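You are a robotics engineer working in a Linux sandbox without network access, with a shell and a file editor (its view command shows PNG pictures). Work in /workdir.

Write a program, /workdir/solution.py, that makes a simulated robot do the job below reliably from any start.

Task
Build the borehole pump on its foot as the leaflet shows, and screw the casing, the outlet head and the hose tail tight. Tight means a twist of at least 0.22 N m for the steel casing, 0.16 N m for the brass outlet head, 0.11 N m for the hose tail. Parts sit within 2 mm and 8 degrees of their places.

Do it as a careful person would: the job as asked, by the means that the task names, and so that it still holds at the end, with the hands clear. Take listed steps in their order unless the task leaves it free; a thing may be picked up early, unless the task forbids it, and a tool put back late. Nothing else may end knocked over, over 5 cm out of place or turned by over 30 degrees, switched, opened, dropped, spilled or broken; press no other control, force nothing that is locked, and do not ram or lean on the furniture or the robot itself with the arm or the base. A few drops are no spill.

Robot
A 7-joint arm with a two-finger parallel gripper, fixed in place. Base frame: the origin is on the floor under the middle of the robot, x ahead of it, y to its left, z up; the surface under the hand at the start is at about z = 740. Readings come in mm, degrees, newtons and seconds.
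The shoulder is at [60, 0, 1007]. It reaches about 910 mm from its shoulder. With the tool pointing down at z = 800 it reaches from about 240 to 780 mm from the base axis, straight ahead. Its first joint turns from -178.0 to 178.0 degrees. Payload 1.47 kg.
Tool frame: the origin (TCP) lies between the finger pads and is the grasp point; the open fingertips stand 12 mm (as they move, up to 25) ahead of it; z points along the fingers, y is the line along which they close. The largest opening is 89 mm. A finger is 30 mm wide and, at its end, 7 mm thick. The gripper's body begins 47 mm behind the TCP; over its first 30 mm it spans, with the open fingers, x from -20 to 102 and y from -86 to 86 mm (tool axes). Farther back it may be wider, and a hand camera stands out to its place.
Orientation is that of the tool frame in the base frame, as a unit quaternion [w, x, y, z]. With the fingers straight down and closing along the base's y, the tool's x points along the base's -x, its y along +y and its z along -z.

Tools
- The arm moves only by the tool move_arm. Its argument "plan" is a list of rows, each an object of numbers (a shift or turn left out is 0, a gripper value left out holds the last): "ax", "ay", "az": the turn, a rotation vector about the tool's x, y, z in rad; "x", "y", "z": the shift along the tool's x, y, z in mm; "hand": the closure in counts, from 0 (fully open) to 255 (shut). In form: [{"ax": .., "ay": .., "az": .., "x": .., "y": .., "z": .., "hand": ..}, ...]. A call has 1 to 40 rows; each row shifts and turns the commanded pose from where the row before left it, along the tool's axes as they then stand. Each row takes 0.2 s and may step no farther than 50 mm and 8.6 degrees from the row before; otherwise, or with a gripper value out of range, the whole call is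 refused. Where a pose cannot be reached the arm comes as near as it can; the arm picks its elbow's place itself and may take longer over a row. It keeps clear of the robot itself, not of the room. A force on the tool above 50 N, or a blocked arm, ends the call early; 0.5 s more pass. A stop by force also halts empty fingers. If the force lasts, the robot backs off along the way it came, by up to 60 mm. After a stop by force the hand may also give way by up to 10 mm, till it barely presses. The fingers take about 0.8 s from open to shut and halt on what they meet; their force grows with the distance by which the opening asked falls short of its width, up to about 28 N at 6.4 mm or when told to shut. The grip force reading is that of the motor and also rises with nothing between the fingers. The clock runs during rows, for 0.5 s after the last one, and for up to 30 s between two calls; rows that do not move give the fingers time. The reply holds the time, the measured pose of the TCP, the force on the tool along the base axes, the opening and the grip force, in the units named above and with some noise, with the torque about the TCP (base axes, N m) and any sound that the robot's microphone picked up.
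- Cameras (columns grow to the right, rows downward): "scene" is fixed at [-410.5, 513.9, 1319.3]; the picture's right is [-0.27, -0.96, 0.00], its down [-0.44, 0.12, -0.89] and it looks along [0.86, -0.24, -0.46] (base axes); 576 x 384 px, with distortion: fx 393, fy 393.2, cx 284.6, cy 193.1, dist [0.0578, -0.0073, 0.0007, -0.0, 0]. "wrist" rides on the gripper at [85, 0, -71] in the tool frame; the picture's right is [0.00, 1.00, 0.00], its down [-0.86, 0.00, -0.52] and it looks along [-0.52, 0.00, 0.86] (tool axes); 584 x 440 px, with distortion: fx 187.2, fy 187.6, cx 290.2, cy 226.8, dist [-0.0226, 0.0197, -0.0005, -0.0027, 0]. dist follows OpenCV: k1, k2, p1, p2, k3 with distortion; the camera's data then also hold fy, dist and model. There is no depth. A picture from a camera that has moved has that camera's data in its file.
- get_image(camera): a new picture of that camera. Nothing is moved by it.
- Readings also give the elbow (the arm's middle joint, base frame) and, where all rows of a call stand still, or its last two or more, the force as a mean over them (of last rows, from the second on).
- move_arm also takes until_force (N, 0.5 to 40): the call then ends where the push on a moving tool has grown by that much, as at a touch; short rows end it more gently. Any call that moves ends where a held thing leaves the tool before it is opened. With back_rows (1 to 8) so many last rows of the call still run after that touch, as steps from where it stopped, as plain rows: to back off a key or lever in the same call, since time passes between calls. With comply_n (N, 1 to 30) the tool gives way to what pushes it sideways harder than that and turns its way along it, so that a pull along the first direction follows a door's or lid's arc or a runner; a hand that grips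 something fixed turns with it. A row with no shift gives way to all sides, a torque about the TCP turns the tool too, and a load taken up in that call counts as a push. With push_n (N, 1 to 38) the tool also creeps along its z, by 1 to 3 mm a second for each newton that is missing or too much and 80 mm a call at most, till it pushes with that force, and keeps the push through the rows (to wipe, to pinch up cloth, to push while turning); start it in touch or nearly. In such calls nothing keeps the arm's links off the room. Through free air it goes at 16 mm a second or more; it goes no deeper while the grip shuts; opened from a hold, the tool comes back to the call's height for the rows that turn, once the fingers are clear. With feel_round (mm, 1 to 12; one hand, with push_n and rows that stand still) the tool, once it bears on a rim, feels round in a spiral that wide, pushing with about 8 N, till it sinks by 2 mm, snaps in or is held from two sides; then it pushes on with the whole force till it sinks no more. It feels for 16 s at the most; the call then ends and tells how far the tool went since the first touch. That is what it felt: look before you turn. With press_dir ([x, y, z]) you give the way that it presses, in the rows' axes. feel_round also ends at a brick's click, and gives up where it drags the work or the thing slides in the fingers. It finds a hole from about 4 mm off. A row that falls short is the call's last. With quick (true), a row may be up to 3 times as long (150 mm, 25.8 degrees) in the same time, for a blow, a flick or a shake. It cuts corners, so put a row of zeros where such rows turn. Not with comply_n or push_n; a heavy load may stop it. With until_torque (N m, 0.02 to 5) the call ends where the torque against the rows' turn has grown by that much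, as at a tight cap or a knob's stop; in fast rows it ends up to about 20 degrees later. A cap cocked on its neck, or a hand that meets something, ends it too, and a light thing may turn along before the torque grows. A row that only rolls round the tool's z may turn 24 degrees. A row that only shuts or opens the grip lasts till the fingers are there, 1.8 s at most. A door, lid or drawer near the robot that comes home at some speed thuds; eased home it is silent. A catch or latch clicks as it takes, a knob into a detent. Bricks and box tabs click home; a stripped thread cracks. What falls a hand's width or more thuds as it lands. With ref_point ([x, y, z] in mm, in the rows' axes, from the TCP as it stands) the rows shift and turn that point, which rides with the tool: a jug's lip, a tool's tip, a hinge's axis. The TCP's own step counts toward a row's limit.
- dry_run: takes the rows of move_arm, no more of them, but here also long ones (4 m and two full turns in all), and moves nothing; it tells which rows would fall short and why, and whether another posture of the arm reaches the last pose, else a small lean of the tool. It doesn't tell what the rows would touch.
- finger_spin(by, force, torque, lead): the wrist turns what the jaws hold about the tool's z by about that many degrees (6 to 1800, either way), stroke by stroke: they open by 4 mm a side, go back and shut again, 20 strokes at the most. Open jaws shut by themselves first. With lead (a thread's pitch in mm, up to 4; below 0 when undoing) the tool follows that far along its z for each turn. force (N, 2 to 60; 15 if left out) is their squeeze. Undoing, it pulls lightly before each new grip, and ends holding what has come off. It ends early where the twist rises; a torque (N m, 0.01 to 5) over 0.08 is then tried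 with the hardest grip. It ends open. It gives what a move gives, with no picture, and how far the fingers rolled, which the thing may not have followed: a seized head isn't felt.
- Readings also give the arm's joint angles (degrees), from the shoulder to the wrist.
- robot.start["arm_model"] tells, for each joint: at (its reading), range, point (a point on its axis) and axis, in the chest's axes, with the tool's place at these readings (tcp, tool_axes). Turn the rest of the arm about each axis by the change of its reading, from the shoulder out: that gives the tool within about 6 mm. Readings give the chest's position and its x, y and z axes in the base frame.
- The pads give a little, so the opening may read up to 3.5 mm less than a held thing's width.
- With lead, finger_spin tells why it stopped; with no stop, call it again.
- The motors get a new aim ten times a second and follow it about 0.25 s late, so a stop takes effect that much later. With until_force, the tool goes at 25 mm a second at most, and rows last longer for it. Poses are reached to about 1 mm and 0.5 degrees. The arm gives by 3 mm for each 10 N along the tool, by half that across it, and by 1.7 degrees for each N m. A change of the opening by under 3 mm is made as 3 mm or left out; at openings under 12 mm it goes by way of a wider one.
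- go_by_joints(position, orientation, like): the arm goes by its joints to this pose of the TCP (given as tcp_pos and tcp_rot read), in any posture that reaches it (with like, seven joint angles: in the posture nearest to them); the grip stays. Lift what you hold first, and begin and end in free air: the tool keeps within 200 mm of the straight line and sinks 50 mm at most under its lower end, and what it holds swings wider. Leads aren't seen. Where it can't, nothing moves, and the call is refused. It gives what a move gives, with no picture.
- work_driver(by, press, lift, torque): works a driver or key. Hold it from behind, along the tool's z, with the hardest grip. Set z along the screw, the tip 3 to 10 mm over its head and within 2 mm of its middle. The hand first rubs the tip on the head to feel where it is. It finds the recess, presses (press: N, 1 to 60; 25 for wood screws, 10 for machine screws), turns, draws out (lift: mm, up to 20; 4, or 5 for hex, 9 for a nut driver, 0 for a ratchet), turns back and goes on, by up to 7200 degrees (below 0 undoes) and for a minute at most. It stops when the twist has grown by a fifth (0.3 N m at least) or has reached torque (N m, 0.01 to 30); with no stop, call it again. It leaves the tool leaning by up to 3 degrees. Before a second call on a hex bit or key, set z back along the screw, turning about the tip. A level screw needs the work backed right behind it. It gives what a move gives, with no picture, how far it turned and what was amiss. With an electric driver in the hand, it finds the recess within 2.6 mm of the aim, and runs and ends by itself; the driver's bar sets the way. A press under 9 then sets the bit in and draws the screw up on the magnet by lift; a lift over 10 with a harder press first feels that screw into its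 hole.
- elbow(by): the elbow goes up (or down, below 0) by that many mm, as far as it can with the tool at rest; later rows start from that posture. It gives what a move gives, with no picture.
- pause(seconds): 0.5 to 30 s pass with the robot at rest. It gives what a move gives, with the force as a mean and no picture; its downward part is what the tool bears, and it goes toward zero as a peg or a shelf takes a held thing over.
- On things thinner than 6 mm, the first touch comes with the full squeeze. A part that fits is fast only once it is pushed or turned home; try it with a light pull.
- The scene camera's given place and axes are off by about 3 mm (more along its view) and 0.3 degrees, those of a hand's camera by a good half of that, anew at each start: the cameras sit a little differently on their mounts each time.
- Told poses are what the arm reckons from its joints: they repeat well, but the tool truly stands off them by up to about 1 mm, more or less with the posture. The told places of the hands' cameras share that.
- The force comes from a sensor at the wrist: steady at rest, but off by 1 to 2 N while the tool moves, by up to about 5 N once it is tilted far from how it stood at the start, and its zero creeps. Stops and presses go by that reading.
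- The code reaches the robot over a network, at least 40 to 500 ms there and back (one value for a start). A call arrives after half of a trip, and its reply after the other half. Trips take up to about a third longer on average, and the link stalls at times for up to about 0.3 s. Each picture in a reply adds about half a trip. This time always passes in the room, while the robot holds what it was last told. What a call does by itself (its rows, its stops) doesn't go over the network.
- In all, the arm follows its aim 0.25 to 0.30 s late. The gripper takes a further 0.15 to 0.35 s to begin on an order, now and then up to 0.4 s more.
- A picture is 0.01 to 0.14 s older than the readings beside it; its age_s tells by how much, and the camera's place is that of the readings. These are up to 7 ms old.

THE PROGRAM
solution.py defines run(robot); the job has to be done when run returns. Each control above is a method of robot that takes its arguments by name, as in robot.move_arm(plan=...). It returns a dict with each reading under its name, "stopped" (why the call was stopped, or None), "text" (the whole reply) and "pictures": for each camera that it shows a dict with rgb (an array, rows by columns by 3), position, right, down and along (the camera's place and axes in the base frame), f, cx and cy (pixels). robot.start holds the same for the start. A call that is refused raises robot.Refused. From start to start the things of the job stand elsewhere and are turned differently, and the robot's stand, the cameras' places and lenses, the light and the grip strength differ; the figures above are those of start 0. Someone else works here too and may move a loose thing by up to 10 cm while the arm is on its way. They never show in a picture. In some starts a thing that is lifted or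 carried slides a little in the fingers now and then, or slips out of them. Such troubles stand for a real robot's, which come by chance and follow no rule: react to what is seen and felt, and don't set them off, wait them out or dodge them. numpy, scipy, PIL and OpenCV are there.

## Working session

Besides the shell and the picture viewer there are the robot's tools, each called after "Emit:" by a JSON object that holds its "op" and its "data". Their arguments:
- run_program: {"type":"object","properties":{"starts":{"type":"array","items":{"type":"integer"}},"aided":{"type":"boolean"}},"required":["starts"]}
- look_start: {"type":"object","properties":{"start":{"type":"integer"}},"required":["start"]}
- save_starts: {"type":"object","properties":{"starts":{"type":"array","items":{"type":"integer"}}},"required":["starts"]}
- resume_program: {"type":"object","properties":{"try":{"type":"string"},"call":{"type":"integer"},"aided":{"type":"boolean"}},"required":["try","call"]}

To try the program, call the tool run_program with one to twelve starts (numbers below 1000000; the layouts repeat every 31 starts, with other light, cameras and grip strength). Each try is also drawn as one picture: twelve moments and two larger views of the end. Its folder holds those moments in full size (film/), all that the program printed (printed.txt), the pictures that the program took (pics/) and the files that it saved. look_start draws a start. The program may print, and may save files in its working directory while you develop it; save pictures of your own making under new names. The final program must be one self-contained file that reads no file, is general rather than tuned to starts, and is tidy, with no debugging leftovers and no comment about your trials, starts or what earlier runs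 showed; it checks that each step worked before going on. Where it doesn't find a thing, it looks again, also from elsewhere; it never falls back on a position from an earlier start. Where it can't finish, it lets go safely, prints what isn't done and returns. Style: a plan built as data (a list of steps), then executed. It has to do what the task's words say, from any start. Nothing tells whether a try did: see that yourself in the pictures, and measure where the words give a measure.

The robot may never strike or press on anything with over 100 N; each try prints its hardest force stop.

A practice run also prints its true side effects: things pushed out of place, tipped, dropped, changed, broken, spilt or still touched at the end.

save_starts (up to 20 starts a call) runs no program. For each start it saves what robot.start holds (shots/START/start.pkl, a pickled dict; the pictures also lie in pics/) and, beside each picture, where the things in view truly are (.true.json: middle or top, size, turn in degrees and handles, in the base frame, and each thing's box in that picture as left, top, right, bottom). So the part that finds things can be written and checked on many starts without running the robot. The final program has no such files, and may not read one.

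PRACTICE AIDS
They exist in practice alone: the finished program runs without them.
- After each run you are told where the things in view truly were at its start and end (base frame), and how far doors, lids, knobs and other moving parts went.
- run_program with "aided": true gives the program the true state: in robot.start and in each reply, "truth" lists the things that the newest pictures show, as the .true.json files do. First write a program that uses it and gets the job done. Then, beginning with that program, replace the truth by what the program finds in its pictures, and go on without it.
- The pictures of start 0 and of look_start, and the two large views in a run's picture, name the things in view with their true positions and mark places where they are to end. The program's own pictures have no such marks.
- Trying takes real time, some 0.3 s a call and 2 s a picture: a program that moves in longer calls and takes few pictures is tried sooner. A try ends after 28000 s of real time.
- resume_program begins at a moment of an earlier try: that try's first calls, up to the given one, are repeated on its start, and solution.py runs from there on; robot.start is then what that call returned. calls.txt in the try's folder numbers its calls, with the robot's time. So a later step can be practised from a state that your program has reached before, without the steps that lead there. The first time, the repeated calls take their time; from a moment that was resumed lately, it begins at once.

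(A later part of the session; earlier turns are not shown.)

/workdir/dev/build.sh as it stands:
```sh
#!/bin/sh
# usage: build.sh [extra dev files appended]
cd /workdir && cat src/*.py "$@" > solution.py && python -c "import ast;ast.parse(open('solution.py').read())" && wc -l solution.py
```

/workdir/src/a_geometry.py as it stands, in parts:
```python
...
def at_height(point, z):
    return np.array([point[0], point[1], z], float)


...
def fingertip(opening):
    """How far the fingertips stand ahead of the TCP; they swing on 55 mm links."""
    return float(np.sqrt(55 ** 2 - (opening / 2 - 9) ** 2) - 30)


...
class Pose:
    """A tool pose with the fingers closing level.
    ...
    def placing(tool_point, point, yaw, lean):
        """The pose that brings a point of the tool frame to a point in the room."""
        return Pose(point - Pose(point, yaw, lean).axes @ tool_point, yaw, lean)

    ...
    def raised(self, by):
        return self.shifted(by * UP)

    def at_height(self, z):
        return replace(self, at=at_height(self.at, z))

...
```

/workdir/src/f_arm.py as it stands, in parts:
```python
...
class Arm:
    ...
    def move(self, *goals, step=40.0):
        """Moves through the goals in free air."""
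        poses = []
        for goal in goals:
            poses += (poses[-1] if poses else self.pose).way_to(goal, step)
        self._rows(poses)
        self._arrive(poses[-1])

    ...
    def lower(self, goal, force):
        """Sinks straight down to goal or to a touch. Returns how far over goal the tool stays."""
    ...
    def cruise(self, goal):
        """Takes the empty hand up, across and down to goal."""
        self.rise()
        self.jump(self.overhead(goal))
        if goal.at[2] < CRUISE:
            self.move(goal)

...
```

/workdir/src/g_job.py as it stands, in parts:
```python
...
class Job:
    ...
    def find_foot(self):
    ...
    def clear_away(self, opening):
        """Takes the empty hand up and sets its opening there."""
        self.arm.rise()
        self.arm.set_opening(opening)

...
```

```bash
cd /workdir && cat runs/025_start0/log.txt | cut -c1-260 | head -60; grep -n "50 N" runs/025_start0/full.txt | cut -c1-600
```

```text
13   find_foot() -> None [445.4 289.2 740. ] 44.89 [ 0.3  2.   0.2 -0.2  0.1 -0. ]
51   examine(poppet[187.5 330.3 755. ] t0/0) -> poppet[186.5 330.6 755. ] t0/0 
65   examine(impeller[136.8 432.8 750. ] t17/149) -> impeller[136.8 434.1 745.5] t0/0 
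79   examine(tail[293.5 350.5 764.5] t25/166) -> tail[291.5 350.5 763. ] t0/0 
79   survey() -> None 16 parts ()
79 > fit (intake screen@28)
79   choose(intake screen) -> screen[378.2 613.7 751. ] t0/0 P[376.1 613.6 775.5] y3 l33.0 r-71 >None 
85   rims screen[378.2 613.7 751. ] t0/0 moved [-0.2  1.1  0. ] share 0.73 tilt 0.0
87   lower(P[375.9 614.6 775.5] y3 l33.0 r-71) -> -0.26 d[ 0.6  0.4 -0.3] F[-0.4, 0.6, -0.2]
88   close_on(screen[378.  614.7 751. ] t0/0, P[375.9 614.6 775.5] y3 l33.0 r-71, 60.00) -> None o59.2 G[-11.5  -0.   21.7] l33.0 j[ 73  50  -4  81 -40  43  96]
88 > carry (P[375.2 305.6 955.5] y-13 l33.0 r-75)
90   rims screen[377.2 305.6 931.7] t0/-13 moved [-0.5 -0.2 -2.7] share 0.84 tilt 0.7
90   look_in_hand() -> (., screen[376.8 305.4 929. ] t1/-13) G[-13.3   0.3  23.7] l33.6 j[ 66 -12  -9 137 -43  51  97] [('e screen', [377.0, 306.0, 931.0], -150.0, 0)]
92   lower(P[443.5 289.9 803.2] y-13 l33.6 r-65) -> 37.75 d[-0.9  1.   0. ] F[-2.6, -0.9, 0.4]
93   STOP move_arm stopped in row 3: the force on the tool passed its limit at 50 N (the readings are from after the stop); the commanded pose is now the measured one
93   feel_down() -> None d[0. 0. 0.] F[0.1, 0.5, 0.0]
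94   STOP move_arm stopped in row 3: the force on the tool passed its limit at 50 N (the readings are from after the stop); the commanded pose is now the measured one
94   ! lower: Trouble('stopped in row 3: the force on the tool passed its limit at 50 N (the readings are from after the stop); the commanded pose is now the measured one')
94 > recover (intake screen@28)
94 > set_aside (33.63)
94 > carry (P[528.6  -9.  798.2] y-51 l33.6 r-66)
96   lower(P[528.6  -9.  775.2] y-51 l33.6 r-66) -> 1.85 d[1.1 0.6 0. ] F[-0.1, 0.6, -0.3]
111   examine(screen[529.7 -10.8 749.8] t0/-129) -> screen[531.2  -9.8 751. ] t0/0 
117   lower(P[445.5 290.1 810.1] y87 l33.0 r65) -> 50.46 d[ 0.2 -0.   0. ] F[-0.8, -0.7, 0.6]
118   gauge(intake screen, 28) -> 44.46 
118 > take_off (intake screen@28, 72.46)
124   lower(P[445.3 287.1 847.9] y87 l33.0 r65) -> -0.12 d[ 0.2 -0.4 -0.1] F[0.5, 0.3, -0.6]
126   ! close_on: Trouble('the fingers did not close on the intake screen')
126   ! take_off: Trouble('the fingers did not close on the intake screen')
126   ! recover: Trouble('the fingers did not close on the intake screen')
126 > recover (intake screen@28)
131   lower(P[445.5 290.1 810.1] y87 l33.0 r65) -> 50.16 d[0.1 0.1 0. ] F[-1.2, -1.0, 0.8]
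132   gauge(intake screen, 28) -> 44.16 
132 > take_off (intake screen@28, 72.16)
138   lower(P[445.3 287.1 847.6] y87 l33.0 r65) -> 0.08 d[ 0.4 -0.4  0.1] F[-0.4, 0.3, -0.1]
140   ! close_on: Trouble('the fingers did not close on the intake screen')
140   ! take_off: Trouble('the fingers did not close on the intake screen')
140   ! recover: Trouble('the fingers did not close on the intake screen')
140 > recover (intake screen@28)
145   lower(P[445.5 290.1 810.1] y87 l33.0 r65) -> 49.96 d[-0.1 -0.4  0. ] F[-1.4, -1.1, 1.1]
146   gauge(intake screen, 28) -> 43.96 
146 > take_off (intake screen@28, 71.96)
152   lower(P[445.3 287.1 847.4] y87 l33.0 r65) -> 0.48 d[-0.4  0.4  0.5] F[-0.2, 0.2, 0.0]
154   ! close_on: Trouble('the fingers did not close on the intake screen')
154   ! take_off: Trouble('the fingers did not close on the intake screen')
154   ! recover: Trouble('the fingers did not close on the intake screen')
154 > recover (intake screen@28)
159   lower(P[445.5 290.1 810.1] y87 l33.0 r65) -> 50.36 d[-0.2 -0.2  0. ] F[-0.4, -0.3, 0.8]
160   gauge(intake screen, 28) -> 44.36 
160 > take_off (intake screen@28, 72.36)
166   lower(P[445.3 287.1 847.8] y87 l33.0 r65) -> -0.82 d[ 0.1  0.1 -0.8] F[0.1, 0.3, -0.2]
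168   ! close_on: Trouble('the fingers did not close on the intake screen')
168   ! take_off: Trouble('the fingers did not close on the intake screen')
168   ! recover: Trouble('the fingers did not close on the intake screen')
168 > recover (intake screen@28)
173   lower(P[445.5 290.1 810.1] y87 l33.0 r65) -> 50.16 d[-0.2 -0.1  0. ] F[-0.6, -0.7, 0.6]
174   gauge(intake screen, 28) -> 44.16 
174 > take_off (intake screen@28, 72.16)
180   lower(P[445.3 287.1 847.6] y87 l33.0 r65) -> -0.02 d[ 0.1 -0.3 -0. ] F[0.2, 0.2, 0.1]
182   ! close_on: Trouble('the fingers did not close on the intake screen')
93:93 move_arm t: 170.2 | tcp_pos: [442.5, 289.5, 824.0] | tcp_rot: [0.032, 0.95, -0.108, 0.291] | force: [0.1, 0.5, 0.0] | mean force: [-2.42, -0.72, 3.39] | wrist_torque: [-0.08, -0.07, -0.02] | opening: 59.2 | finger_force: 27.2 | joint angles: [58.5, 10.0, -15.2, 136.7, -63.7, 28.4, 113.0] | elbow: [124.1, 79.0, 1287.2] | joints allow a turn about the tool's z of: [60.0, -290.0] | the tool went since the first touch: [-0.9, -1.9, -17.1] | chest position: [-0.1, -0.1, 1007.2] | chest axes: [[1.0, 0.0, 0.0], [0.0, 1.0, 0.0], [0.0, 0.0, 1.0]] | stops so far: 1, the hardest at 50 N | stopped i
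94:94 move_arm t: 171.8 | tcp_pos: [442.7, 289.3, 813.9] | tcp_rot: [0.031, 0.949, -0.109, 0.293] | force: [-0.1, 0.7, 0.5] | wrist_torque: [-0.1, -0.08, -0.03] | opening: 59.2 | finger_force: 28.1 | joint angles: [58.6, 11.7, -15.5, 136.5, -66.1, 27.4, 115.9] | elbow: [128.8, 85.9, 1283.8] | joints allow a turn about the tool's z of: [60.0, -290.0] | chest position: [-0.1, -0.1, 1007.2] | chest axes: [[1.0, 0.0, 0.0], [0.0, 1.0, 0.0], [0.0, 0.0, 1.0]] | stops so far: 2, the hardest at 50 N | stopped in row 3: the force on the tool passed its limit at 50 N (the readings are from after the stop
95:95 move_arm t: 177.1 | tcp_pos: [529.4, -8.6, 796.1] | tcp_rot: [0.122, 0.863, -0.415, 0.26] | force: [0.3, 0.7, -0.2] | wrist_torque: [-0.1, 0.03, -0.05] | opening: 59.2 | finger_force: 27.8 | joint angles: [37.8, 14.9, -33.7, 138.3, -63.7, 21.7, 116.5] | elbow: [170.9, 49.0, 1279.1] | joints allow a turn about the tool's z of: [160.0, -290.0] | chest position: [-0.1, -0.1, 1007.2] | chest axes: [[1.0, 0.0, 0.0], [0.0, 1.0, 0.0], [0.0, 0.0, 1.0]] | stops so far: 2, the hardest at 50 N
96:96 move_arm t: 179.1 | tcp_pos: [529.7, -8.4, 777.0] | tcp_rot: [0.122, 0.863, -0.415, 0.261] | force: [-0.1, 0.6, -0.3] | wrist_torque: [-0.09, -0.03, -0.02] | opening: 59.2 | finger_force: 27.5 | joint angles: [37.7, 18.9, -34.1, 137.4, -66.3, 19.0, 120.4] | elbow: [185.9, 60.2, 1269.9] | joints allow a turn about the tool's z of: [160.0, -300.0] | chest position: [-0.1, -0.1, 1007.2] | chest axes: [[1.0, 0.0, 0.0], [0.0, 1.0, 0.0], [0.0, 0.0, 1.0]] | stops so far: 2, the hardest at 50 N | stopped in row 3: the force on the tool changed by as much as was asked; the commanded pose now lies
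97:97 move_arm t: 180.6 | tcp_pos: [529.7, -8.4, 777.0] | tcp_rot: [0.123, 0.863, -0.415, 0.261] | force: [0.0, 0.5, 0.1] | mean force: [-0.16, 0.62, -0.18] | wrist_torque: [-0.06, -0.01, -0.02] | opening: 71.3 | finger_force: 0.0 | joint angles: [37.7, 18.9, -34.0, 137.4, -66.3, 19.0, 120.4] | elbow: [185.9, 60.2, 1269.9] | joints allow a turn about the tool's z of: [160.0, -300.0] | chest position: [-0.1, -0.1, 1007.2] | chest axes: [[1.0, 0.0, 0.0], [0.0, 1.0, 0.0], [0.0, 0.0, 1.0]] | stops so far: 2, the hardest at 50 N
98:98 move_arm t: 184.1 | tcp_pos: [529.6, -11.3, 1095.0] | tcp_rot: [0.123, 0.863, -0.415, 0.261] | force: [-0.3, 0.3, -0.1] | wrist_torque: [-0.05, -0.05, 0.01] | opening: 71.3 | finger_force: 0.2 | joint angles: [41.4, -17.5, -25.8, 119.8, -41.8, 67.2, 80.8] | elbow: [43.0, -46.1, 1301.1] | joints allow a turn about the tool's z of: [100.0, -270.0] | chest position: [-0.1, -0.1, 1007.2] | chest axes: [[1.0, 0.0, 0.0], [0.0, 1.0, 0.0], [0.0, 0.0, 1.0]] | stops so far: 2, the hardest at 50 N
99:99 move_arm t: 186.5 | tcp_pos: [529.6, -11.1, 1094.9] | tcp_rot: [0.123, 0.863, -0.415, 0.261] | force: [-0.3, 0.3, 0.1] | mean force: [-0.3, 0.41, -0.09] | wrist_torque: [-0.03, -0.04, 0.01] | opening: 88.3 | finger_force: 0.1 | joint angles: [41.4, -17.5, -25.8, 119.8, -41.8, 67.2, 80.8] | elbow: [43.0, -46.1, 1301.1] | joints allow a turn about the tool's z of: [100.0, -270.0] | chest position: [-0.1, -0.1, 1007.2] | chest axes: [[1.0, 0.0, 0.0], [0.0, 1.0, 0.0], [0.0, 0.0, 1.0]] | stops so far: 2, the hardest at 50 N
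100:100 go_by_joints t: 188.2 | tcp_pos: [489.2, 143.3, 1095.1] | tcp_rot: [0.123, 0.864, -0.415, 0.258] | force: [0.0, 0.4, 0.0] | wrist_torque: [-0.04, 0.0, -0.02] | opening: 88.3 | finger_force: 0.0 | joint angles: [32.6, -10.6, 1.7, 113.4, -33.7, 76.6, 93.5] | elbow: [56.9, 0.0, 1305.2] | chest position: [-0.1, -0.1, 1007.2] | chest axes: [[1.0, 0.0001, 0.0], [-0.0001, 1.0, 0.0], [0.0, 0.0, 1.0]] | stops so far: 2, the hardest at 50 N
101:101 move_arm t: 190.4 | tcp_pos: [489.7, 142.9, 843.8] | tcp_rot: [0.122, 0.864, -0.415, 0.257] | force: [0.2, 0.6, 0.2] | wrist_torque: [-0.07, 0.02, -0.03] | opening: 88.3 | finger_force: 0.1 | joint angles: [29.1, 7.2, 1.0, 134.3, -50.0, 45.1, 119.9] | elbow: [137.1, 44.0, 1291.0] | joints allow a turn about the tool's z of: [50.0, -290.0] | chest position: [-0.1, -0.1, 1007.2] | chest axes: [[1.0, 0.0, 0.0], [0.0, 1.0, 0.0], [0.0, 0.0, 1.0]] | stops so far: 2, the hardest at 50 N
103:103 move_arm t: 193.3 | tcp_pos: [489.2, 142.7, 1094.6] | tcp_rot: [0.121, 0.864, -0.415, 0.257] | force: [0.1, 0.3, -0.3] | wrist_torque: [-0.05, 0.0, -0.01] | opening: 88.3 | finger_force: 0.0 | joint angles: [29.6, -10.7, 4.2, 113.6, -33.1, 76.2, 92.9] | elbow: [55.0, 1.9, 1305.0] | joints allow a turn about the tool's z of: [80.0, -270.0] | chest position: [-0.1, -0.1, 1007.2] | chest axes: [[1.0, 0.0, 0.0], [0.0, 1.0, 0.0], [0.0, 0.0, 1.0]] | stops so far: 2, the hardest at 50 N
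104:104 go_by_joints t: 195.1 | tcp_pos: [379.2, 17.4, 1094.8] | tcp_rot: [0.121, 0.864, -0.416, 0.257] | force: [0.1, 0.4, -0.2] | wrist_torque: [-0.06, -0.01, -0.02] | opening: 88.3 | finger_force: 0.0 | joint angles: [26.8, -42.7, -0.9, 139.1, -33.5, 77.6, 83.2] | elbow: [-82.9, -72.8, 1258.0] | chest position: [-0.1, -0.1, 1007.2] | chest axes: [[1.0, 0.0, 0.0], [0.0, 1.0, 0.0], [0.0, 0.0, 1.0]] | stops so far: 2, the hardest at 50 N
105:105 move_arm t: 197.6 | tcp_pos: [379.3, 17.6, 843.9] | tcp_rot: [0.123, 0.864, -0.415, 0.256] | force: [-0.2, 0.5, 0.3] | wrist_torque: [-0.05, -0.01, -0.01] | opening: 88.3 | finger_force: 0.0 | joint angles: [14.7, -21.5, 1.9, 165.3, -56.1, 36.5, 114.3] | elbow: [3.0, -13.0, 1299.0] | joints allow a turn about the tool's z of: [100.0, -300.0] | chest position: [-0.1, -0.1, 1007.2] | chest axes: [[1.0, 0.0, 0.0001], [0.0, 1.0, 0.0], [-0.0001, 0.0, 1.0]] | stops so far: 2, the hardest at 50 N
107:107 move_arm t: 200.5 | tcp_pos: [379.2, 17.4, 1094.7] | tcp_rot: [0.121, 0.864, -0.415, 0.256] | force: [-0.2, 0.3, 0.1] | wrist_torque: [-0.05, -0.02, 0.0] | opening: 88.3 | finger_force: 0.1 | joint angles: [24.5, -42.6, 0.6, 139.2, -32.3, 76.9, 82.0] | elbow: [-85.9, -65.9, 1258.0] | joints allow a turn about the tool's z of: [110.0, -300.0] | chest position: [-0.1, -0.1, 1007.2] | chest axes: [[1.0, 0.0, 0.0], [0.0, 1.0, 0.0], [0.0, 0.0, 1.0]] | stops so far: 2, the hardest at 50 N
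108:108 go_by_joints t: 203.2 | tcp_pos: [539.9, -35.4, 1094.6] | tcp_rot: [0.005, 0.959, -0.011, 0.282] | force: [-0.3, 0.4, -0.4] | wrist_torque: [-0.07, -0.07, -0.03] | opening: 88.3 | finger_force: 0.1 | joint angles: [-4.6, -22.9, -0.2, 131.6, 2.6, 38.5, -4.9] | elbow: [-5.9, 4.8, 1297.0] | chest position: [-0.1, -0.1, 1007.2] | chest axes: [[1.0, 0.0, 0.0], [0.0, 1.0, 0.0], [0.0, 0.0, 1.0]] | stops so far: 2, the hardest at 50 N
109:109 go_by_joints t: 206.0 | tcp_pos: [482.7, -162.6, 1095.2] | tcp_rot: [-0.116, 0.874, 0.396, 0.256] | force: [0.0, 0.1, -0.1] | wrist_torque: [-0.01, 0.0, 0.0] | opening: 88.3 | finger_force: 0.1 | joint angles: [-34.3, -10.3, -2.3, 113.1, 33.2, 76.8, -93.0] | elbow: [58.0, -1.0, 1304.8] | chest position: [-0.1, -0.1, 1007.2] | chest axes: [[1.0, 0.0, 0.0], [0.0, 1.0, 0.0], [0.0, 0.0, 1.0]] | stops so far: 2, the hardest at 50 N
110:110 move_arm t: 208.5 | tcp_pos: [482.5, -162.8, 843.6] | tcp_rot: [-0.117, 0.874, 0.394, 0.259] | force: [-0.1, 0.2, -0.1] | wrist_torque: [-0.02, -0.01, 0.0] | opening: 88.3 | finger_force: 0.0 | joint angles: [-30.9, 7.2, -1.9, 134.4, 49.9, 45.1, -119.6] | elbow: [135.2, -47.0, 1291.0] | joints allow a turn about the tool's z of: [290.0, -50.0] | chest position: [-0.1, -0.1, 1007.2] | chest axes: [[1.0, 0.0, 0.0], [0.0, 1.0, 0.0], [0.0, 0.0, 1.0]] | stops so far: 2, the hardest at 50 N
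112:112 move_arm t: 211.7 | tcp_pos: [481.9, -162.1, 1095.1] | tcp_rot: [-0.116, 0.875, 0.393, 0.258] | force: [-0.1, 0.0, -0.3] | wrist_torque: [0.02, -0.02, 0.01] | opening: 88.3 | finger_force: 0.0 | joint angles: [-31.3, -10.8, -5.1, 113.6, 32.9, 76.2, -92.5] | elbow: [55.0, -2.1, 1304.9] | joints allow a turn about the tool's z of: [270.0, -80.0] | chest position: [-0.1, -0.1, 1007.2] | chest axes: [[1.0, 0.0, 0.0], [0.0, 1.0, 0.0], [0.0, 0.0, 1.0]] | stops so far: 2, the hardest at 50 N
113:113 move_arm t: 213.1 | tcp_pos: [482.7, -162.4, 1094.6] | tcp_rot: [-0.117, 0.874, 0.394, 0.259] | force: [-0.2, 0.0, 0.1] | mean force: [-0.06, 0.27, -0.03] | wrist_torque: [-0.02, -0.02, 0.0] | opening: 57.3 | finger_force: 0.1 | joint angles: [-31.3, -10.6, -5.1, 113.5, 33.0, 76.2, -92.6] | elbow: [56.1, -3.1, 1305.1] | joints allow a turn about the tool's z of: [270.0, -80.0] | chest position: [-0.1, -0.1, 1007.2] | chest axes: [[1.0, 0.0, 0.0], [0.0, 1.0, 0.0], [0.0, 0.0, 1.0]] | stops so far: 2, the hardest at 50 N
114:114 go_by_joints t: 216.3 | tcp_pos: [445.7, 289.3, 1094.8] | tcp_rot: [-0.194, 0.696, 0.659, 0.206] | force: [-0.2, 0.0, 0.0] | wrist_torque: [-0.01, -0.02, -0.01] | opening: 57.3 | finger_force: 0.0 | joint angles: [25.2, -13.1, -0.1, 118.1, 32.6, 62.2, -74.0] | elbow: [46.0, -7.0, 1304.0] | chest position: [-0.1, -0.1, 1007.2] | chest axes: [[1.0, 0.0, 0.0], [0.0, 1.0, 0.0], [0.0, 0.0, 1.0]] | stops so far: 2, the hardest at 50 N
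115:115 move_arm t: 218.8 | tcp_pos: [445.1, 290.8, 972.7] | tcp_rot: [-0.194, 0.696, 0.659, 0.206] | force: [-0.1, 0.1, -0.1] | wrist_torque: [-0.01, -0.02, 0.0] | opening: 57.3 | finger_force: 0.0 | joint angles: [26.9, -7.7, 0.5, 131.8, 40.8, 45.6, -86.0] | elbow: [71.0, 6.0, 1304.2] | joints allow a turn about the tool's z of: [260.0, -90.0] | chest position: [-0.1, -0.1, 1007.2] | chest axes: [[1.0, 0.0, 0.0], [0.0, 1.0, 0.0], [0.0, 0.0, 1.0]] | stops so far: 2, the hardest at 50 N
116:116 move_arm t: 219.8 | tcp_pos: [445.2, 290.7, 972.6] | tcp_rot: [-0.194, 0.696, 0.659, 0.206] | force: [0.0, 0.3, -0.1] | mean force: [-0.04, 0.17, -0.08] | wrist_torque: [-0.03, 0.0, 0.01] | opening: 57.3 | finger_force: 0.1 | joint angles: [26.9, -7.7, 0.5, 131.8, 40.8, 45.6, -86.0] | elbow: [71.0, 6.0, 1304.2] | joints allow a turn about the tool's z of: [260.0, -90.0] | chest position: [-0.1, -0.1, 1007.2] | chest axes: [[1.0, 0.0, 0.0], [0.0, 1.0, 0.0], [0.0, 0.0, 1.0]] | stops so far: 2, the hardest at 50 N
< truncated lines 82-120 >
....0], [0.0, 0.0, 1.0]] | stops so far: 2, the hardest at 50 N
156:156 move_arm t: 305.5 | tcp_pos: [445.4, 287.0, 1094.8] | tcp_rot: [-0.194, 0.696, 0.66, 0.206] | force: [-0.1, 0.2, -0.1] | mean force: [0.01, 0.18, -0.11] | wrist_torque: [-0.01, -0.02, 0.0] | opening: 57.3 | finger_force: 0.1 | joint angles: [21.5, -13.2, 2.8, 118.1, 33.5, 62.9, -75.0] | elbow: [44.1, -3.0, 1304.0] | joints allow a turn about the tool's z of: [250.0, -100.0] | chest position: [-0.1, -0.1, 1007.2] | chest axes: [[1.0, 0.0, 0.0], [0.0, 1.0, 0.0], [0.0, 0.0, 1.0]] | stops so far: 2, the hardest at 50 N
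157:157 move_arm t: 307.4 | tcp_pos: [445.3, 290.3, 971.8] | tcp_rot: [-0.195, 0.695, 0.661, 0.205] | force: [0.0, 0.2, 0.0] | wrist_torque: [-0.02, 0.0, 0.0] | opening: 57.3 | finger_force: 0.1 | joint angles: [23.5, -7.6, 3.7, 131.7, 41.5, 46.0, -86.7] | elbow: [70.8, 7.9, 1304.1] | joints allow a turn about the tool's z of: [260.0, -90.0] | chest position: [-0.1, -0.1, 1007.2] | chest axes: [[1.0, 0.0, 0.0], [0.0, 1.0, 0.0], [0.0, 0.0, 1.0]] | stops so far: 2, the hardest at 50 N
158:158 move_arm t: 308.4 | tcp_pos: [445.4, 290.1, 972.3] | tcp_rot: [-0.194, 0.696, 0.66, 0.206] | force: [-0.1, 0.1, 0.1] | mean force: [0.02, 0.12, -0.05] | wrist_torque: [-0.03, -0.01, 0.0] | opening: 57.3 | finger_force: 0.1 | joint angles: [23.5, -7.6, 3.7, 131.7, 41.5, 46.0, -86.7] | elbow: [70.8, 7.9, 1304.1] | joints allow a turn about the tool's z of: [260.0, -90.0] | chest position: [-0.1, -0.1, 1007.2] | chest axes: [[1.0, 0.0, 0.0], [0.0, 1.0, 0.0], [0.0, 0.0, 1.0]] | stops so far: 2, the hardest at 50 N
159:159 move_arm t: 314.1 | tcp_pos: [445.3, 289.9, 860.5] | tcp_rot: [-0.195, 0.696, 0.66, 0.206] | force: [-0.4, -0.3, 0.8] | wrist_torque: [-0.02, 0.0, 0.02] | opening: 57.3 | finger_force: 0.1 | joint angles: [24.8, 4.7, 5.2, 136.4, 56.4, 32.6, -104.2] | elbow: [126.9, 35.7, 1295.1] | joints allow a turn about the tool's z of: [280.0, -70.0] | chest position: [-0.1, -0.1, 1007.2] | chest axes: [[1.0, 0.0, 0.0], [0.0, 1.0, 0.0], [0.0, 0.0, 1.0]] | stops so far: 2, the hardest at 50 N | stopped in row 13: the force on the tool changed by as much as was asked; the commanded pose now lies on t
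160:160 move_arm t: 315.2 | tcp_pos: [445.2, 290.3, 867.4] | tcp_rot: [-0.194, 0.696, 0.66, 0.206] | force: [0.1, 0.2, -0.4] | wrist_torque: [0.0, 0.01, 0.02] | opening: 57.3 | finger_force: 0.1 | joint angles: [24.7, 3.7, 5.1, 136.3, 55.0, 33.4, -102.6] | elbow: [123.1, 34.1, 1296.1] | joints allow a turn about the tool's z of: [270.0, -70.0] | chest position: [-0.1, -0.1, 1007.2] | chest axes: [[1.0, 0.0, 0.0], [0.0, 1.0, 0.0], [0.0, 0.0, 1.0]] | stops so far: 2, the hardest at 50 N
161:161 move_arm t: 317.6 | tcp_pos: [445.3, 289.3, 1094.6] | tcp_rot: [-0.194, 0.696, 0.66, 0.205] | force: [0.2, 0.1, -0.4] | wrist_torque: [0.02, 0.01, 0.02] | opening: 57.3 | finger_force: 0.1 | joint angles: [21.2, -13.2, 3.4, 118.1, 33.6, 62.6, -74.8] | elbow: [44.0, -3.0, 1304.2] | joints allow a turn about the tool's z of: [250.0, -100.0] | chest position: [-0.1, -0.1, 1007.2] | chest axes: [[1.0, 0.0, 0.0], [0.0, 1.0, 0.0], [0.0, 0.0, 1.0]] | stops so far: 2, the hardest at 50 N
162:162 move_arm t: 319.1 | tcp_pos: [445.3, 289.5, 1094.8] | tcp_rot: [-0.194, 0.696, 0.66, 0.206] | force: [0.0, 0.3, -0.1] | mean force: [-0.06, 0.36, -0.15] | wrist_torque: [-0.03, -0.01, 0.0] | opening: 72.0 | finger_force: 0.1 | joint angles: [21.3, -13.1, 3.4, 118.0, 33.6, 62.7, -74.8] | elbow: [44.0, -3.0, 1304.2] | joints allow a turn about the tool's z of: [250.0, -100.0] | chest position: [-0.1, -0.1, 1007.2] | chest axes: [[1.0, 0.0, 0.0], [0.0, 1.0, 0.0], [0.0, 0.0, 1.0]] | stops so far: 2, the hardest at 50 N
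163:163 go_by_joints t: 320.2 | tcp_pos: [445.7, 287.0, 1094.8] | tcp_rot: [-0.194, 0.696, 0.66, 0.206] | force: [0.2, 0.3, 0.0] | wrist_torque: [-0.04, 0.01, 0.01] | opening: 72.0 | finger_force: 0.0 | joint angles: [21.1, -13.2, 3.2, 118.1, 33.6, 62.9, -75.1] | elbow: [44.0, -3.0, 1304.2] | chest position: [-0.1, -0.1, 1007.2] | chest axes: [[1.0, 0.0, 0.0], [0.0, 1.0, 0.0], [0.0, 0.0, 1.0]] | stops so far: 2, the hardest at 50 N
164:164 move_arm t: 322.1 | tcp_pos: [445.6, 287.4, 907.6] | tcp_rot: [-0.194, 0.695, 0.661, 0.206] | force: [0.1, -0.1, 0.2] | wrist_torque: [0.0, 0.0, 0.01] | opening: 72.0 | finger_force: 0.0 | joint angles: [24.1, -1.6, 4.3, 135.6, 48.9, 38.2, -96.1] | elbow: [99.0, 22.1, 1301.0] | joints allow a turn about the tool's z of: [270.0, -80.0] | chest position: [-0.1, -0.1, 1007.2] | chest axes: [[1.0, 0.0, 0.0], [0.0, 1.0, 0.0], [0.0, 0.0, 1.0]] | stops so far: 2, the hardest at 50 N
165:165 move_arm t: 323.2 | tcp_pos: [445.2, 286.2, 907.8] | tcp_rot: [-0.194, 0.696, 0.66, 0.206] | force: [0.0, 0.3, 0.0] | mean force: [-0.07, 0.26, 0.0] | wrist_torque: [-0.05, 0.0, 0.0] | opening: 72.0 | finger_force: 0.1 | joint angles: [24.1, -1.7, 4.2, 135.7, 48.9, 38.1, -96.1] | elbow: [98.0, 21.1, 1301.1] | joints allow a turn about the tool's z of: [270.0, -80.0] | chest position: [-0.1, -0.1, 1007.2] | chest axes: [[1.0, 0.0, 0.0], [0.0, 1.0, 0.0], [0.0, 0.0, 1.0]] | stops so far: 2, the hardest at 50 N
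166:166 move_arm t: 326.4 | tcp_pos: [445.4, 287.2, 847.0] | tcp_rot: [-0.194, 0.696, 0.66, 0.206] | force: [0.1, 0.3, -0.2] | wrist_torque: [-0.02, 0.02, 0.02] | opening: 72.0 | finger_force: 0.2 | joint angles: [24.4, 6.4, 5.5, 136.5, 58.5, 31.6, -106.9] | elbow: [135.1, 38.9, 1292.0] | joints allow a turn about the tool's z of: [280.0, -70.0] | chest position: [-0.1, -0.1, 1007.2] | chest axes: [[1.0, 0.0, 0.0], [0.0, 1.0, 0.0], [0.0, 0.0, 1.0]] | stops so far: 2, the hardest at 50 N
167:167 move_arm t: 328.5 | tcp_pos: [445.0, 287.1, 847.1] | tcp_rot: [-0.194, 0.695, 0.661, 0.206] | force: [-0.7, 0.5, -0.2] | mean force: [-0.37, 0.27, 0.11] | wrist_torque: [-0.09, -0.21, -0.13] | opening: 11.2 | finger_force: 27.7 | joint angles: [24.4, 6.3, 5.5, 136.6, 58.4, 31.6, -106.9] | elbow: [135.1, 38.9, 1292.0] | joints allow a turn about the tool's z of: [280.0, -70.0] | chest position: [-0.1, -0.1, 1007.2] | chest axes: [[1.0, 0.0, 0.0], [0.0, 1.0, 0.0], [0.0, 0.0, 1.0]] | stops so far: 2, the hardest at 50 N
168:168 move_arm t: 330.4 | tcp_pos: [445.5, 287.0, 847.3] | tcp_rot: [-0.194, 0.695, 0.661, 0.206] | force: [0.3, 0.2, 0.0] | mean force: [-0.24, 0.41, -0.1] | wrist_torque: [-0.01, 0.03, 0.02] | opening: 72.0 | finger_force: 0.1 | joint angles: [24.4, 6.3, 5.5, 136.5, 58.4, 31.7, -106.8] | elbow: [135.1, 38.9, 1292.0] | joints allow a turn about the tool's z of: [280.0, -70.0] | chest position: [-0.1, -0.1, 1007.2] | chest axes: [[1.0, 0.0, 0.0], [0.0, 1.0, 0.0], [0.0, 0.0, 1.0]] | stops so far: 2, the hardest at 50 N
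169:169 move_arm t: 332.6 | tcp_pos: [445.1, 286.7, 1094.2] | tcp_rot: [-0.194, 0.696, 0.66, 0.205] | force: [0.1, 0.0, 0.0] | wrist_torque: [-0.01, 0.01, 0.02] | opening: 72.0 | finger_force: 0.1 | joint angles: [25.1, -13.3, -0.3, 118.3, 32.6, 62.5, -74.4] | elbow: [45.1, -6.8, 1304.0] | joints allow a turn about the tool's z of: [250.0, -100.0] | chest position: [-0.1, -0.1, 1007.2] | chest axes: [[1.0, 0.0, 0.0], [0.0, 1.0, 0.0], [0.0, 0.0, 1.0]] | stops so far: 2, the hardest at 50 N
170:170 move_arm t: 334.1 | tcp_pos: [445.2, 286.5, 1095.3] | tcp_rot: [-0.195, 0.695, 0.661, 0.206] | force: [-0.1, 0.3, 0.0] | mean force: [-0.06, 0.33, -0.05] | wrist_torque: [-0.04, -0.02, 0.0] | opening: 57.3 | finger_force: 0.0 | joint angles: [25.1, -13.4, -0.4, 118.2, 32.7, 62.6, -74.5] | elbow: [45.1, -6.8, 1304.0] | joints allow a turn about the tool's z of: [250.0, -100.0] | chest position: [-0.1, -0.1, 1007.2] | chest axes: [[1.0, 0.0, 0.0], [0.0, 1.0, 0.0], [0.0, 0.0, 1.0]] | stops so far: 2, the hardest at 50 N
171:171 move_arm t: 336.0 | tcp_pos: [445.1, 290.3, 971.1] | tcp_rot: [-0.195, 0.695, 0.661, 0.205] | force: [-0.2, 0.6, 0.1] | wrist_torque: [-0.08, -0.02, -0.01] | opening: 57.3 | finger_force: 0.0 | joint angles: [26.9, -7.5, 0.4, 131.8, 41.0, 45.7, -86.4] | elbow: [72.0, 7.0, 1303.9] | joints allow a turn about the tool's z of: [260.0, -90.0] | chest position: [-0.1, -0.1, 1007.2] | chest axes: [[1.0, 0.0, 0.0], [0.0, 1.0, 0.0], [0.0, 0.0, 1.0]] | stops so far: 2, the hardest at 50 N
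172:172 move_arm t: 337.0 | tcp_pos: [445.4, 290.6, 971.9] | tcp_rot: [-0.195, 0.695, 0.661, 0.206] | force: [0.0, 0.5, 0.0] | mean force: [-0.04, 0.32, 0.0] | wrist_torque: [-0.06, -0.01, 0.0] | opening: 57.3 | finger_force: 0.0 | joint angles: [26.9, -7.6, 0.4, 131.8, 41.0, 45.7, -86.4] | elbow: [71.8, 6.0, 1304.0] | joints allow a turn about the tool's z of: [260.0, -90.0] | chest position: [-0.1, -0.1, 1007.2] | chest axes: [[1.0, 0.0, 0.0], [0.0, 1.0, 0.0], [0.0, 0.0, 1.0]] | stops so far: 2, the hardest at 50 N
173:173 move_arm t: 342.8 | tcp_pos: [445.3, 290.0, 860.3] | tcp_rot: [-0.195, 0.695, 0.66, 0.206] | force: [-0.6, -0.7, 0.6] | wrist_torque: [0.03, -0.03, 0.01] | opening: 57.3 | finger_force: 0.0 | joint angles: [28.1, 4.7, 1.9, 136.3, 56.7, 32.8, -104.3] | elbow: [126.1, 37.1, 1294.9] | joints allow a turn about the tool's z of: [280.0, -70.0] | chest position: [-0.1, -0.1, 1007.2] | chest axes: [[1.0, 0.0, 0.0], [0.0, 1.0, 0.0], [0.0, 0.0, 1.0]] | stops so far: 2, the hardest at 50 N | stopped in row 13: the force on the tool changed by as much as was asked; the commanded pose now lies on 
174:174 move_arm t: 343.8 | tcp_pos: [445.3, 290.1, 868.0] | tcp_rot: [-0.194, 0.695, 0.661, 0.206] | force: [0.1, 0.3, -0.2] | wrist_torque: [-0.02, 0.0, 0.0] | opening: 57.3 | finger_force: 0.0 | joint angles: [28.0, 3.6, 1.8, 136.3, 55.2, 33.6, -102.7] | elbow: [122.1, 35.0, 1296.2] | joints allow a turn about the tool's z of: [270.0, -70.0] | chest position: [-0.1, -0.1, 1007.2] | chest axes: [[1.0, 0.0, 0.0], [0.0, 1.0, 0.0], [0.0, 0.0, 1.0]] | stops so far: 2, the hardest at 50 N
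175:175 move_arm t: 346.2 | tcp_pos: [445.2, 289.5, 1094.7] | tcp_rot: [-0.194, 0.696, 0.66, 0.205] | force: [0.1, 0.6, -0.7] | wrist_torque: [-0.02, 0.02, 0.0] | opening: 57.3 | finger_force: 0.0 | joint angles: [24.4, -13.1, 0.7, 118.1, 32.8, 62.3, -74.2] | elbow: [46.0, -6.1, 1304.0] | joints allow a turn about the tool's z of: [250.0, -100.0] | chest position: [-0.1, -0.1, 1007.2] | chest axes: [[1.0, 0.0, 0.0], [0.0, 1.0, 0.0], [0.0, 0.0, 1.0]] | stops so far: 2, the hardest at 50 N
176:176 move_arm t: 347.7 | tcp_pos: [445.2, 289.4, 1095.4] | tcp_rot: [-0.194, 0.695, 0.661, 0.206] | force: [0.0, 0.2, -0.1] | mean force: [-0.03, 0.21, -0.11] | wrist_torque: [-0.02, 0.0, 0.0] | opening: 72.0 | finger_force: 0.0 | joint angles: [24.4, -13.1, 0.6, 118.0, 32.9, 62.4, -74.3] | elbow: [46.0, -6.1, 1304.0] | joints allow a turn about the tool's z of: [250.0, -100.0] | chest position: [-0.1, -0.1, 1007.2] | chest axes: [[1.0, 0.0, 0.0], [0.0, 1.0, 0.0], [0.0, 0.0, 1.0]] | stops so far: 2, the hardest at 50 N
177:177 go_by_joints t: 348.8 | tcp_pos: [445.5, 286.8, 1095.3] | tcp_rot: [-0.194, 0.696, 0.66, 0.206] | force: [0.1, 0.3, 0.0] | wrist_torque: [-0.04, 0.01, 0.01] | opening: 72.0 | finger_force: 0.1 | joint angles: [24.3, -13.3, 0.4, 118.2, 32.9, 62.6, -74.6] | elbow: [45.0, -5.9, 1304.2] | chest position: [-0.1, -0.1, 1007.2] | chest axes: [[1.0, 0.0, 0.0], [0.0, 1.0, 0.0], [0.0, 0.0, 1.0]] | stops so far: 2, the hardest at 50 N
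178:178 move_arm t: 351.4 | tcp_pos: [446.2, 287.1, 908.3] | tcp_rot: [-0.194, 0.695, 0.661, 0.206] | force: [0.1, 0.5, 0.0] | wrist_torque: [-0.06, 0.02, 0.01] | opening: 72.0 | finger_force: 0.0 | joint angles: [27.0, -1.6, 1.3, 135.5, 48.7, 38.1, -95.9] | elbow: [99.0, 20.9, 1301.0] | joints allow a turn about the tool's z of: [270.0, -80.0] | chest position: [-0.1, -0.1, 1007.2] | chest axes: [[1.0, 0.0, 0.0], [0.0, 1.0, 0.0], [0.0, 0.0, 1.0]] | stops so far: 2, the hardest at 50 N
179:179 move_arm t: 353.3 | tcp_pos: [444.8, 287.2, 907.1] | tcp_rot: [-0.194, 0.695, 0.661, 0.206] | force: [0.1, 0.3, 0.0] | mean force: [0.09, 0.31, -0.08] | wrist_torque: [-0.04, 0.01, 0.01] | opening: 72.0 | finger_force: 0.0 | joint angles: [27.1, -1.6, 1.4, 135.8, 48.9, 37.9, -96.0] | elbow: [99.0, 20.9, 1301.0] | joints allow a turn about the tool's z of: [270.0, -80.0] | chest position: [-0.1, -0.1, 1007.2] | chest axes: [[1.0, 0.0, 0.0], [0.0, 1.0, 0.0], [0.0, 0.0, 1.0]] | stops so far: 2, the hardest at 50 N
180:180 move_arm t: 356.6 | tcp_pos: [445.4, 286.8, 847.6] | tcp_rot: [-0.194, 0.695, 0.661, 0.206] | force: [0.2, 0.2, 0.1] | wrist_torque: [-0.04, 0.02, 0.01] | opening: 72.0 | finger_force: 0.2 | joint angles: [27.2, 6.2, 2.6, 136.5, 58.8, 31.9, -107.1] | elbow: [134.0, 40.8, 1292.9] | joints allow a turn about the tool's z of: [280.0, -70.0] | chest position: [-0.1, -0.1, 1007.2] | chest axes: [[1.0, 0.0, 0.0], [0.0, 1.0, 0.0], [0.0, 0.0, 1.0]] | stops so far: 2, the hardest at 50 N
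181:181 move_arm t: 358.6 | tcp_pos: [445.1, 286.8, 847.7] | tcp_rot: [-0.194, 0.695, 0.661, 0.206] | force: [-2.2, -0.6, 1.2] | mean force: [-0.19, 0.07, 0.22] | wrist_torque: [0.08, 0.08, 0.15] | opening: 11.2 | finger_force: 27.8 | joint angles: [27.2, 6.2, 2.6, 136.5, 58.7, 31.9, -107.0] | elbow: [132.9, 41.0, 1292.9] | joints allow a turn about the tool's z of: [280.0, -70.0] | chest position: [-0.1, -0.1, 1007.2] | chest axes: [[1.0, 0.0, 0.0], [0.0, 1.0, 0.0], [0.0, 0.0, 1.0]] | stops so far: 2, the hardest at 50 N
182:182 move_arm t: 360.7 | tcp_pos: [445.4, 286.7, 847.8] | tcp_rot: [-0.194, 0.695, 0.661, 0.206] | force: [0.2, 0.3, 0.0] | mean force: [-0.03, 0.22, -0.04] | wrist_torque: [-0.05, 0.04, 0.02] | opening: 71.5 | finger_force: 0.0 | joint angles: [27.2, 6.2, 2.6, 136.5, 58.7, 32.0, -107.1] | elbow: [134.1, 40.9, 1292.9] | joints allow a turn about the tool's z of: [280.0, -70.0] | chest position: [-0.1, -0.1, 1007.2] | chest axes: [[1.0, 0.0, 0.0], [0.0, 1.0, 0.0], [0.0, 0.0, 1.0]] | stops so far: 2, the hardest at 50 N
183:183 move_arm t: 363.0 | tcp_pos: [445.2, 286.0, 1094.4] | tcp_rot: [-0.194, 0.696, 0.66, 0.206] | force: [0.2, 0.2, 0.1] | wrist_torque: [-0.03, 0.02, 0.02] | opening: 71.5 | finger_force: 0.1 | joint angles: [23.5, -13.4, 1.0, 118.4, 33.0, 62.6, -74.8] | elbow: [44.1, -5.9, 1303.9] | joints allow a turn about the tool's z of: [250.0, -100.0] | chest position: [-0.1, -0.1, 1007.2] | chest axes: [[1.0, 0.0, 0.0], [0.0, 1.0, 0.0], [0.0, 0.0, 1.0]] | stops so far: 2, the hardest at 50 N
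184:184 move_arm t: 364.4 | tcp_pos: [445.3, 286.3, 1094.7] | tcp_rot: [-0.195, 0.695, 0.66, 0.206] | force: [0.1, 0.3, 0.1] | mean force: [0.07, 0.2, -0.04] | wrist_torque: [-0.05, 0.01, 0.01] | opening: 88.8 | finger_force: 0.1 | joint angles: [23.5, -13.4, 1.0, 118.3, 33.1, 62.6, -74.9] | elbow: [44.1, -5.9, 1303.9] | joints allow a turn about the tool's z of: [250.0, -100.0] | chest position: [-0.1, -0.1, 1007.2] | chest axes: [[1.0, 0.0, 0.0], [0.0, 1.0, 0.0], [0.0, 0.0, 1.0]] | stops so far: 2, the hardest at 50 N
```

View /workdir/runs/025_start0/film.png

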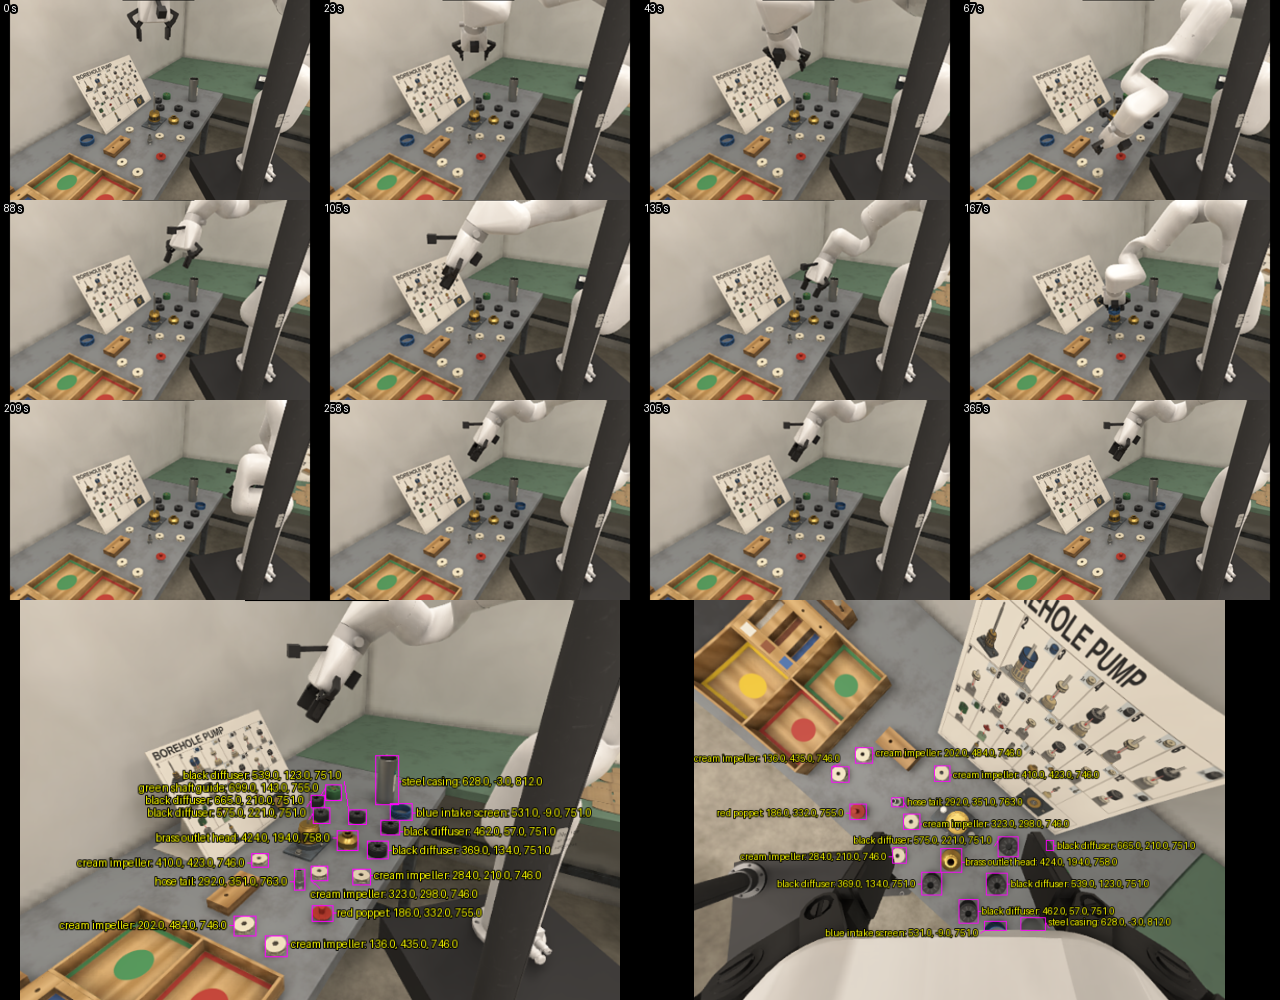

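```bash
cd /workdir && cat > dev/y2.py <<'EOF'

def run(robot):
    job = Job(robot); job.find_foot(); b = job.bench; a = job.arm
    for w, low in ((62, 775), (20, 810)):
        job.clear_away(w); first = True
        for lean in (33, 36, 39, 42, 45):
            out = []
            for x0 in (-15, -11, -7):
                P = Pose.placing(np.array([x0, 0, fingertip(w)]), at_height(b.foot, low), 0, lean)
                up = P.raised(870 - low)
                a.cruise(up) if first else a.move(up); first = False
                s = a.lower(P, 3); out.append('%.0f' % (low + s)); a.move(up)
            print(w, lean, out)
EOF
dev/build.sh dev/y2.py
```

```text
1454 solution.py
```

Emit:
{"op": "run_program", "data": {"starts": [0]}}

```text
start 0: the program crashed; ended at 140 s after 66 calls; force stops 1, the hardest at 50 N; side effects: none; picture: runs/026_start0/film.png
truly, at the start (base frame, mm): blue intake screen middle [378.0, 616.0, 751.0], turned -134.0 degrees; cream impeller middle [202.0, 484.0, 746.0], turned 101.0 degrees; black diffuser middle [575.0, 221.0, 751.0], turned -35.0 degrees; cream impeller middle [284.0, 210.0, 746.0], turned 122.0 degrees; black diffuser middle [462.0, 57.0, 751.0], turned -15.0 degrees; cream impeller middle [136.0, 435.0, 746.0], turned -141.0 degrees; black diffuser middle [369.0, 134.0, 751.0], turned 161.0 degrees; cream impeller middle [323.0, 298.0, 746.0], turned 22.0 degrees; black diffuser middle [539.0, 123.0, 751.0], turned -67.0 degrees; cream impeller middle [410.0, 423.0, 746.0], turned -60.0 degrees; black diffuser middle [665.0, 210.0, 751.0], turned -48.0 degrees; green shaft guide middle [699.0, 143.0, 755.0], turned 118.0 degrees; red poppet middle [186.0, 332.0, 755.0], turned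 1.0 degrees; steel casing middle [628.0, -3.0, 812.0], turned -3.0 degrees; brass outlet head middle [424.0, 194.0, 758.0], turned -146.0 degrees; hose tail middle [292.0, 351.0, 763.0], turned 134.0 degrees
truly, at the end (base frame, mm): blue intake screen middle [378.0, 616.0, 751.0], turned -134.0 degrees; cream impeller middle [202.0, 484.0, 746.0], turned 101.0 degrees; black diffuser middle [575.0, 221.0, 751.0], turned -35.0 degrees; cream impeller middle [284.0, 210.0, 746.0], turned 122.0 degrees; black diffuser middle [462.0, 57.0, 751.0], turned -15.0 degrees; cream impeller middle [136.0, 435.0, 746.0], turned -141.0 degrees; black diffuser middle [369.0, 134.0, 751.0], turned 161.0 degrees; cream impeller middle [323.0, 298.0, 746.0], turned 22.0 degrees; black diffuser middle [539.0, 123.0, 751.0], turned -67.0 degrees; cream impeller middle [410.0, 423.0, 746.0], turned -60.0 degrees; black diffuser middle [665.0, 210.0, 751.0], turned -48.0 degrees; green shaft guide middle [699.0, 143.0, 755.0], turned 118.0 degrees; red poppet middle [186.0, 332.0, 755.0], turned 1.0 degrees; steel casing middle [628.0, -3.0, 812.0], turned -3.0 degrees; brass outlet head middle [424.0, 194.0, 758.0], turned -146.0 degrees; hose tail middle [292.0, 351.0, 763.0], turned 134.0 degrees
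62 33 ['836', '834', '776']
62 36 ['816', '775', '776']
62 39 ['774', '774', '786']
62 42 ['780', '783', '785']
62 45 ['780', '782', '784']
Traceback (most recent call last):
  File "solution.py", line 1453, in run
    s = a.lower(P, 3); out.append('%.0f' % (low + s)); a.move(up)
  File "solution.py", line 1049, in lower
    raise Trouble(stopped)
<run_path>.Trouble: stopped in row 6: the force on the tool passed its limit at 50 N (the readings are from after the stop); the commanded pose is now the measured one
```

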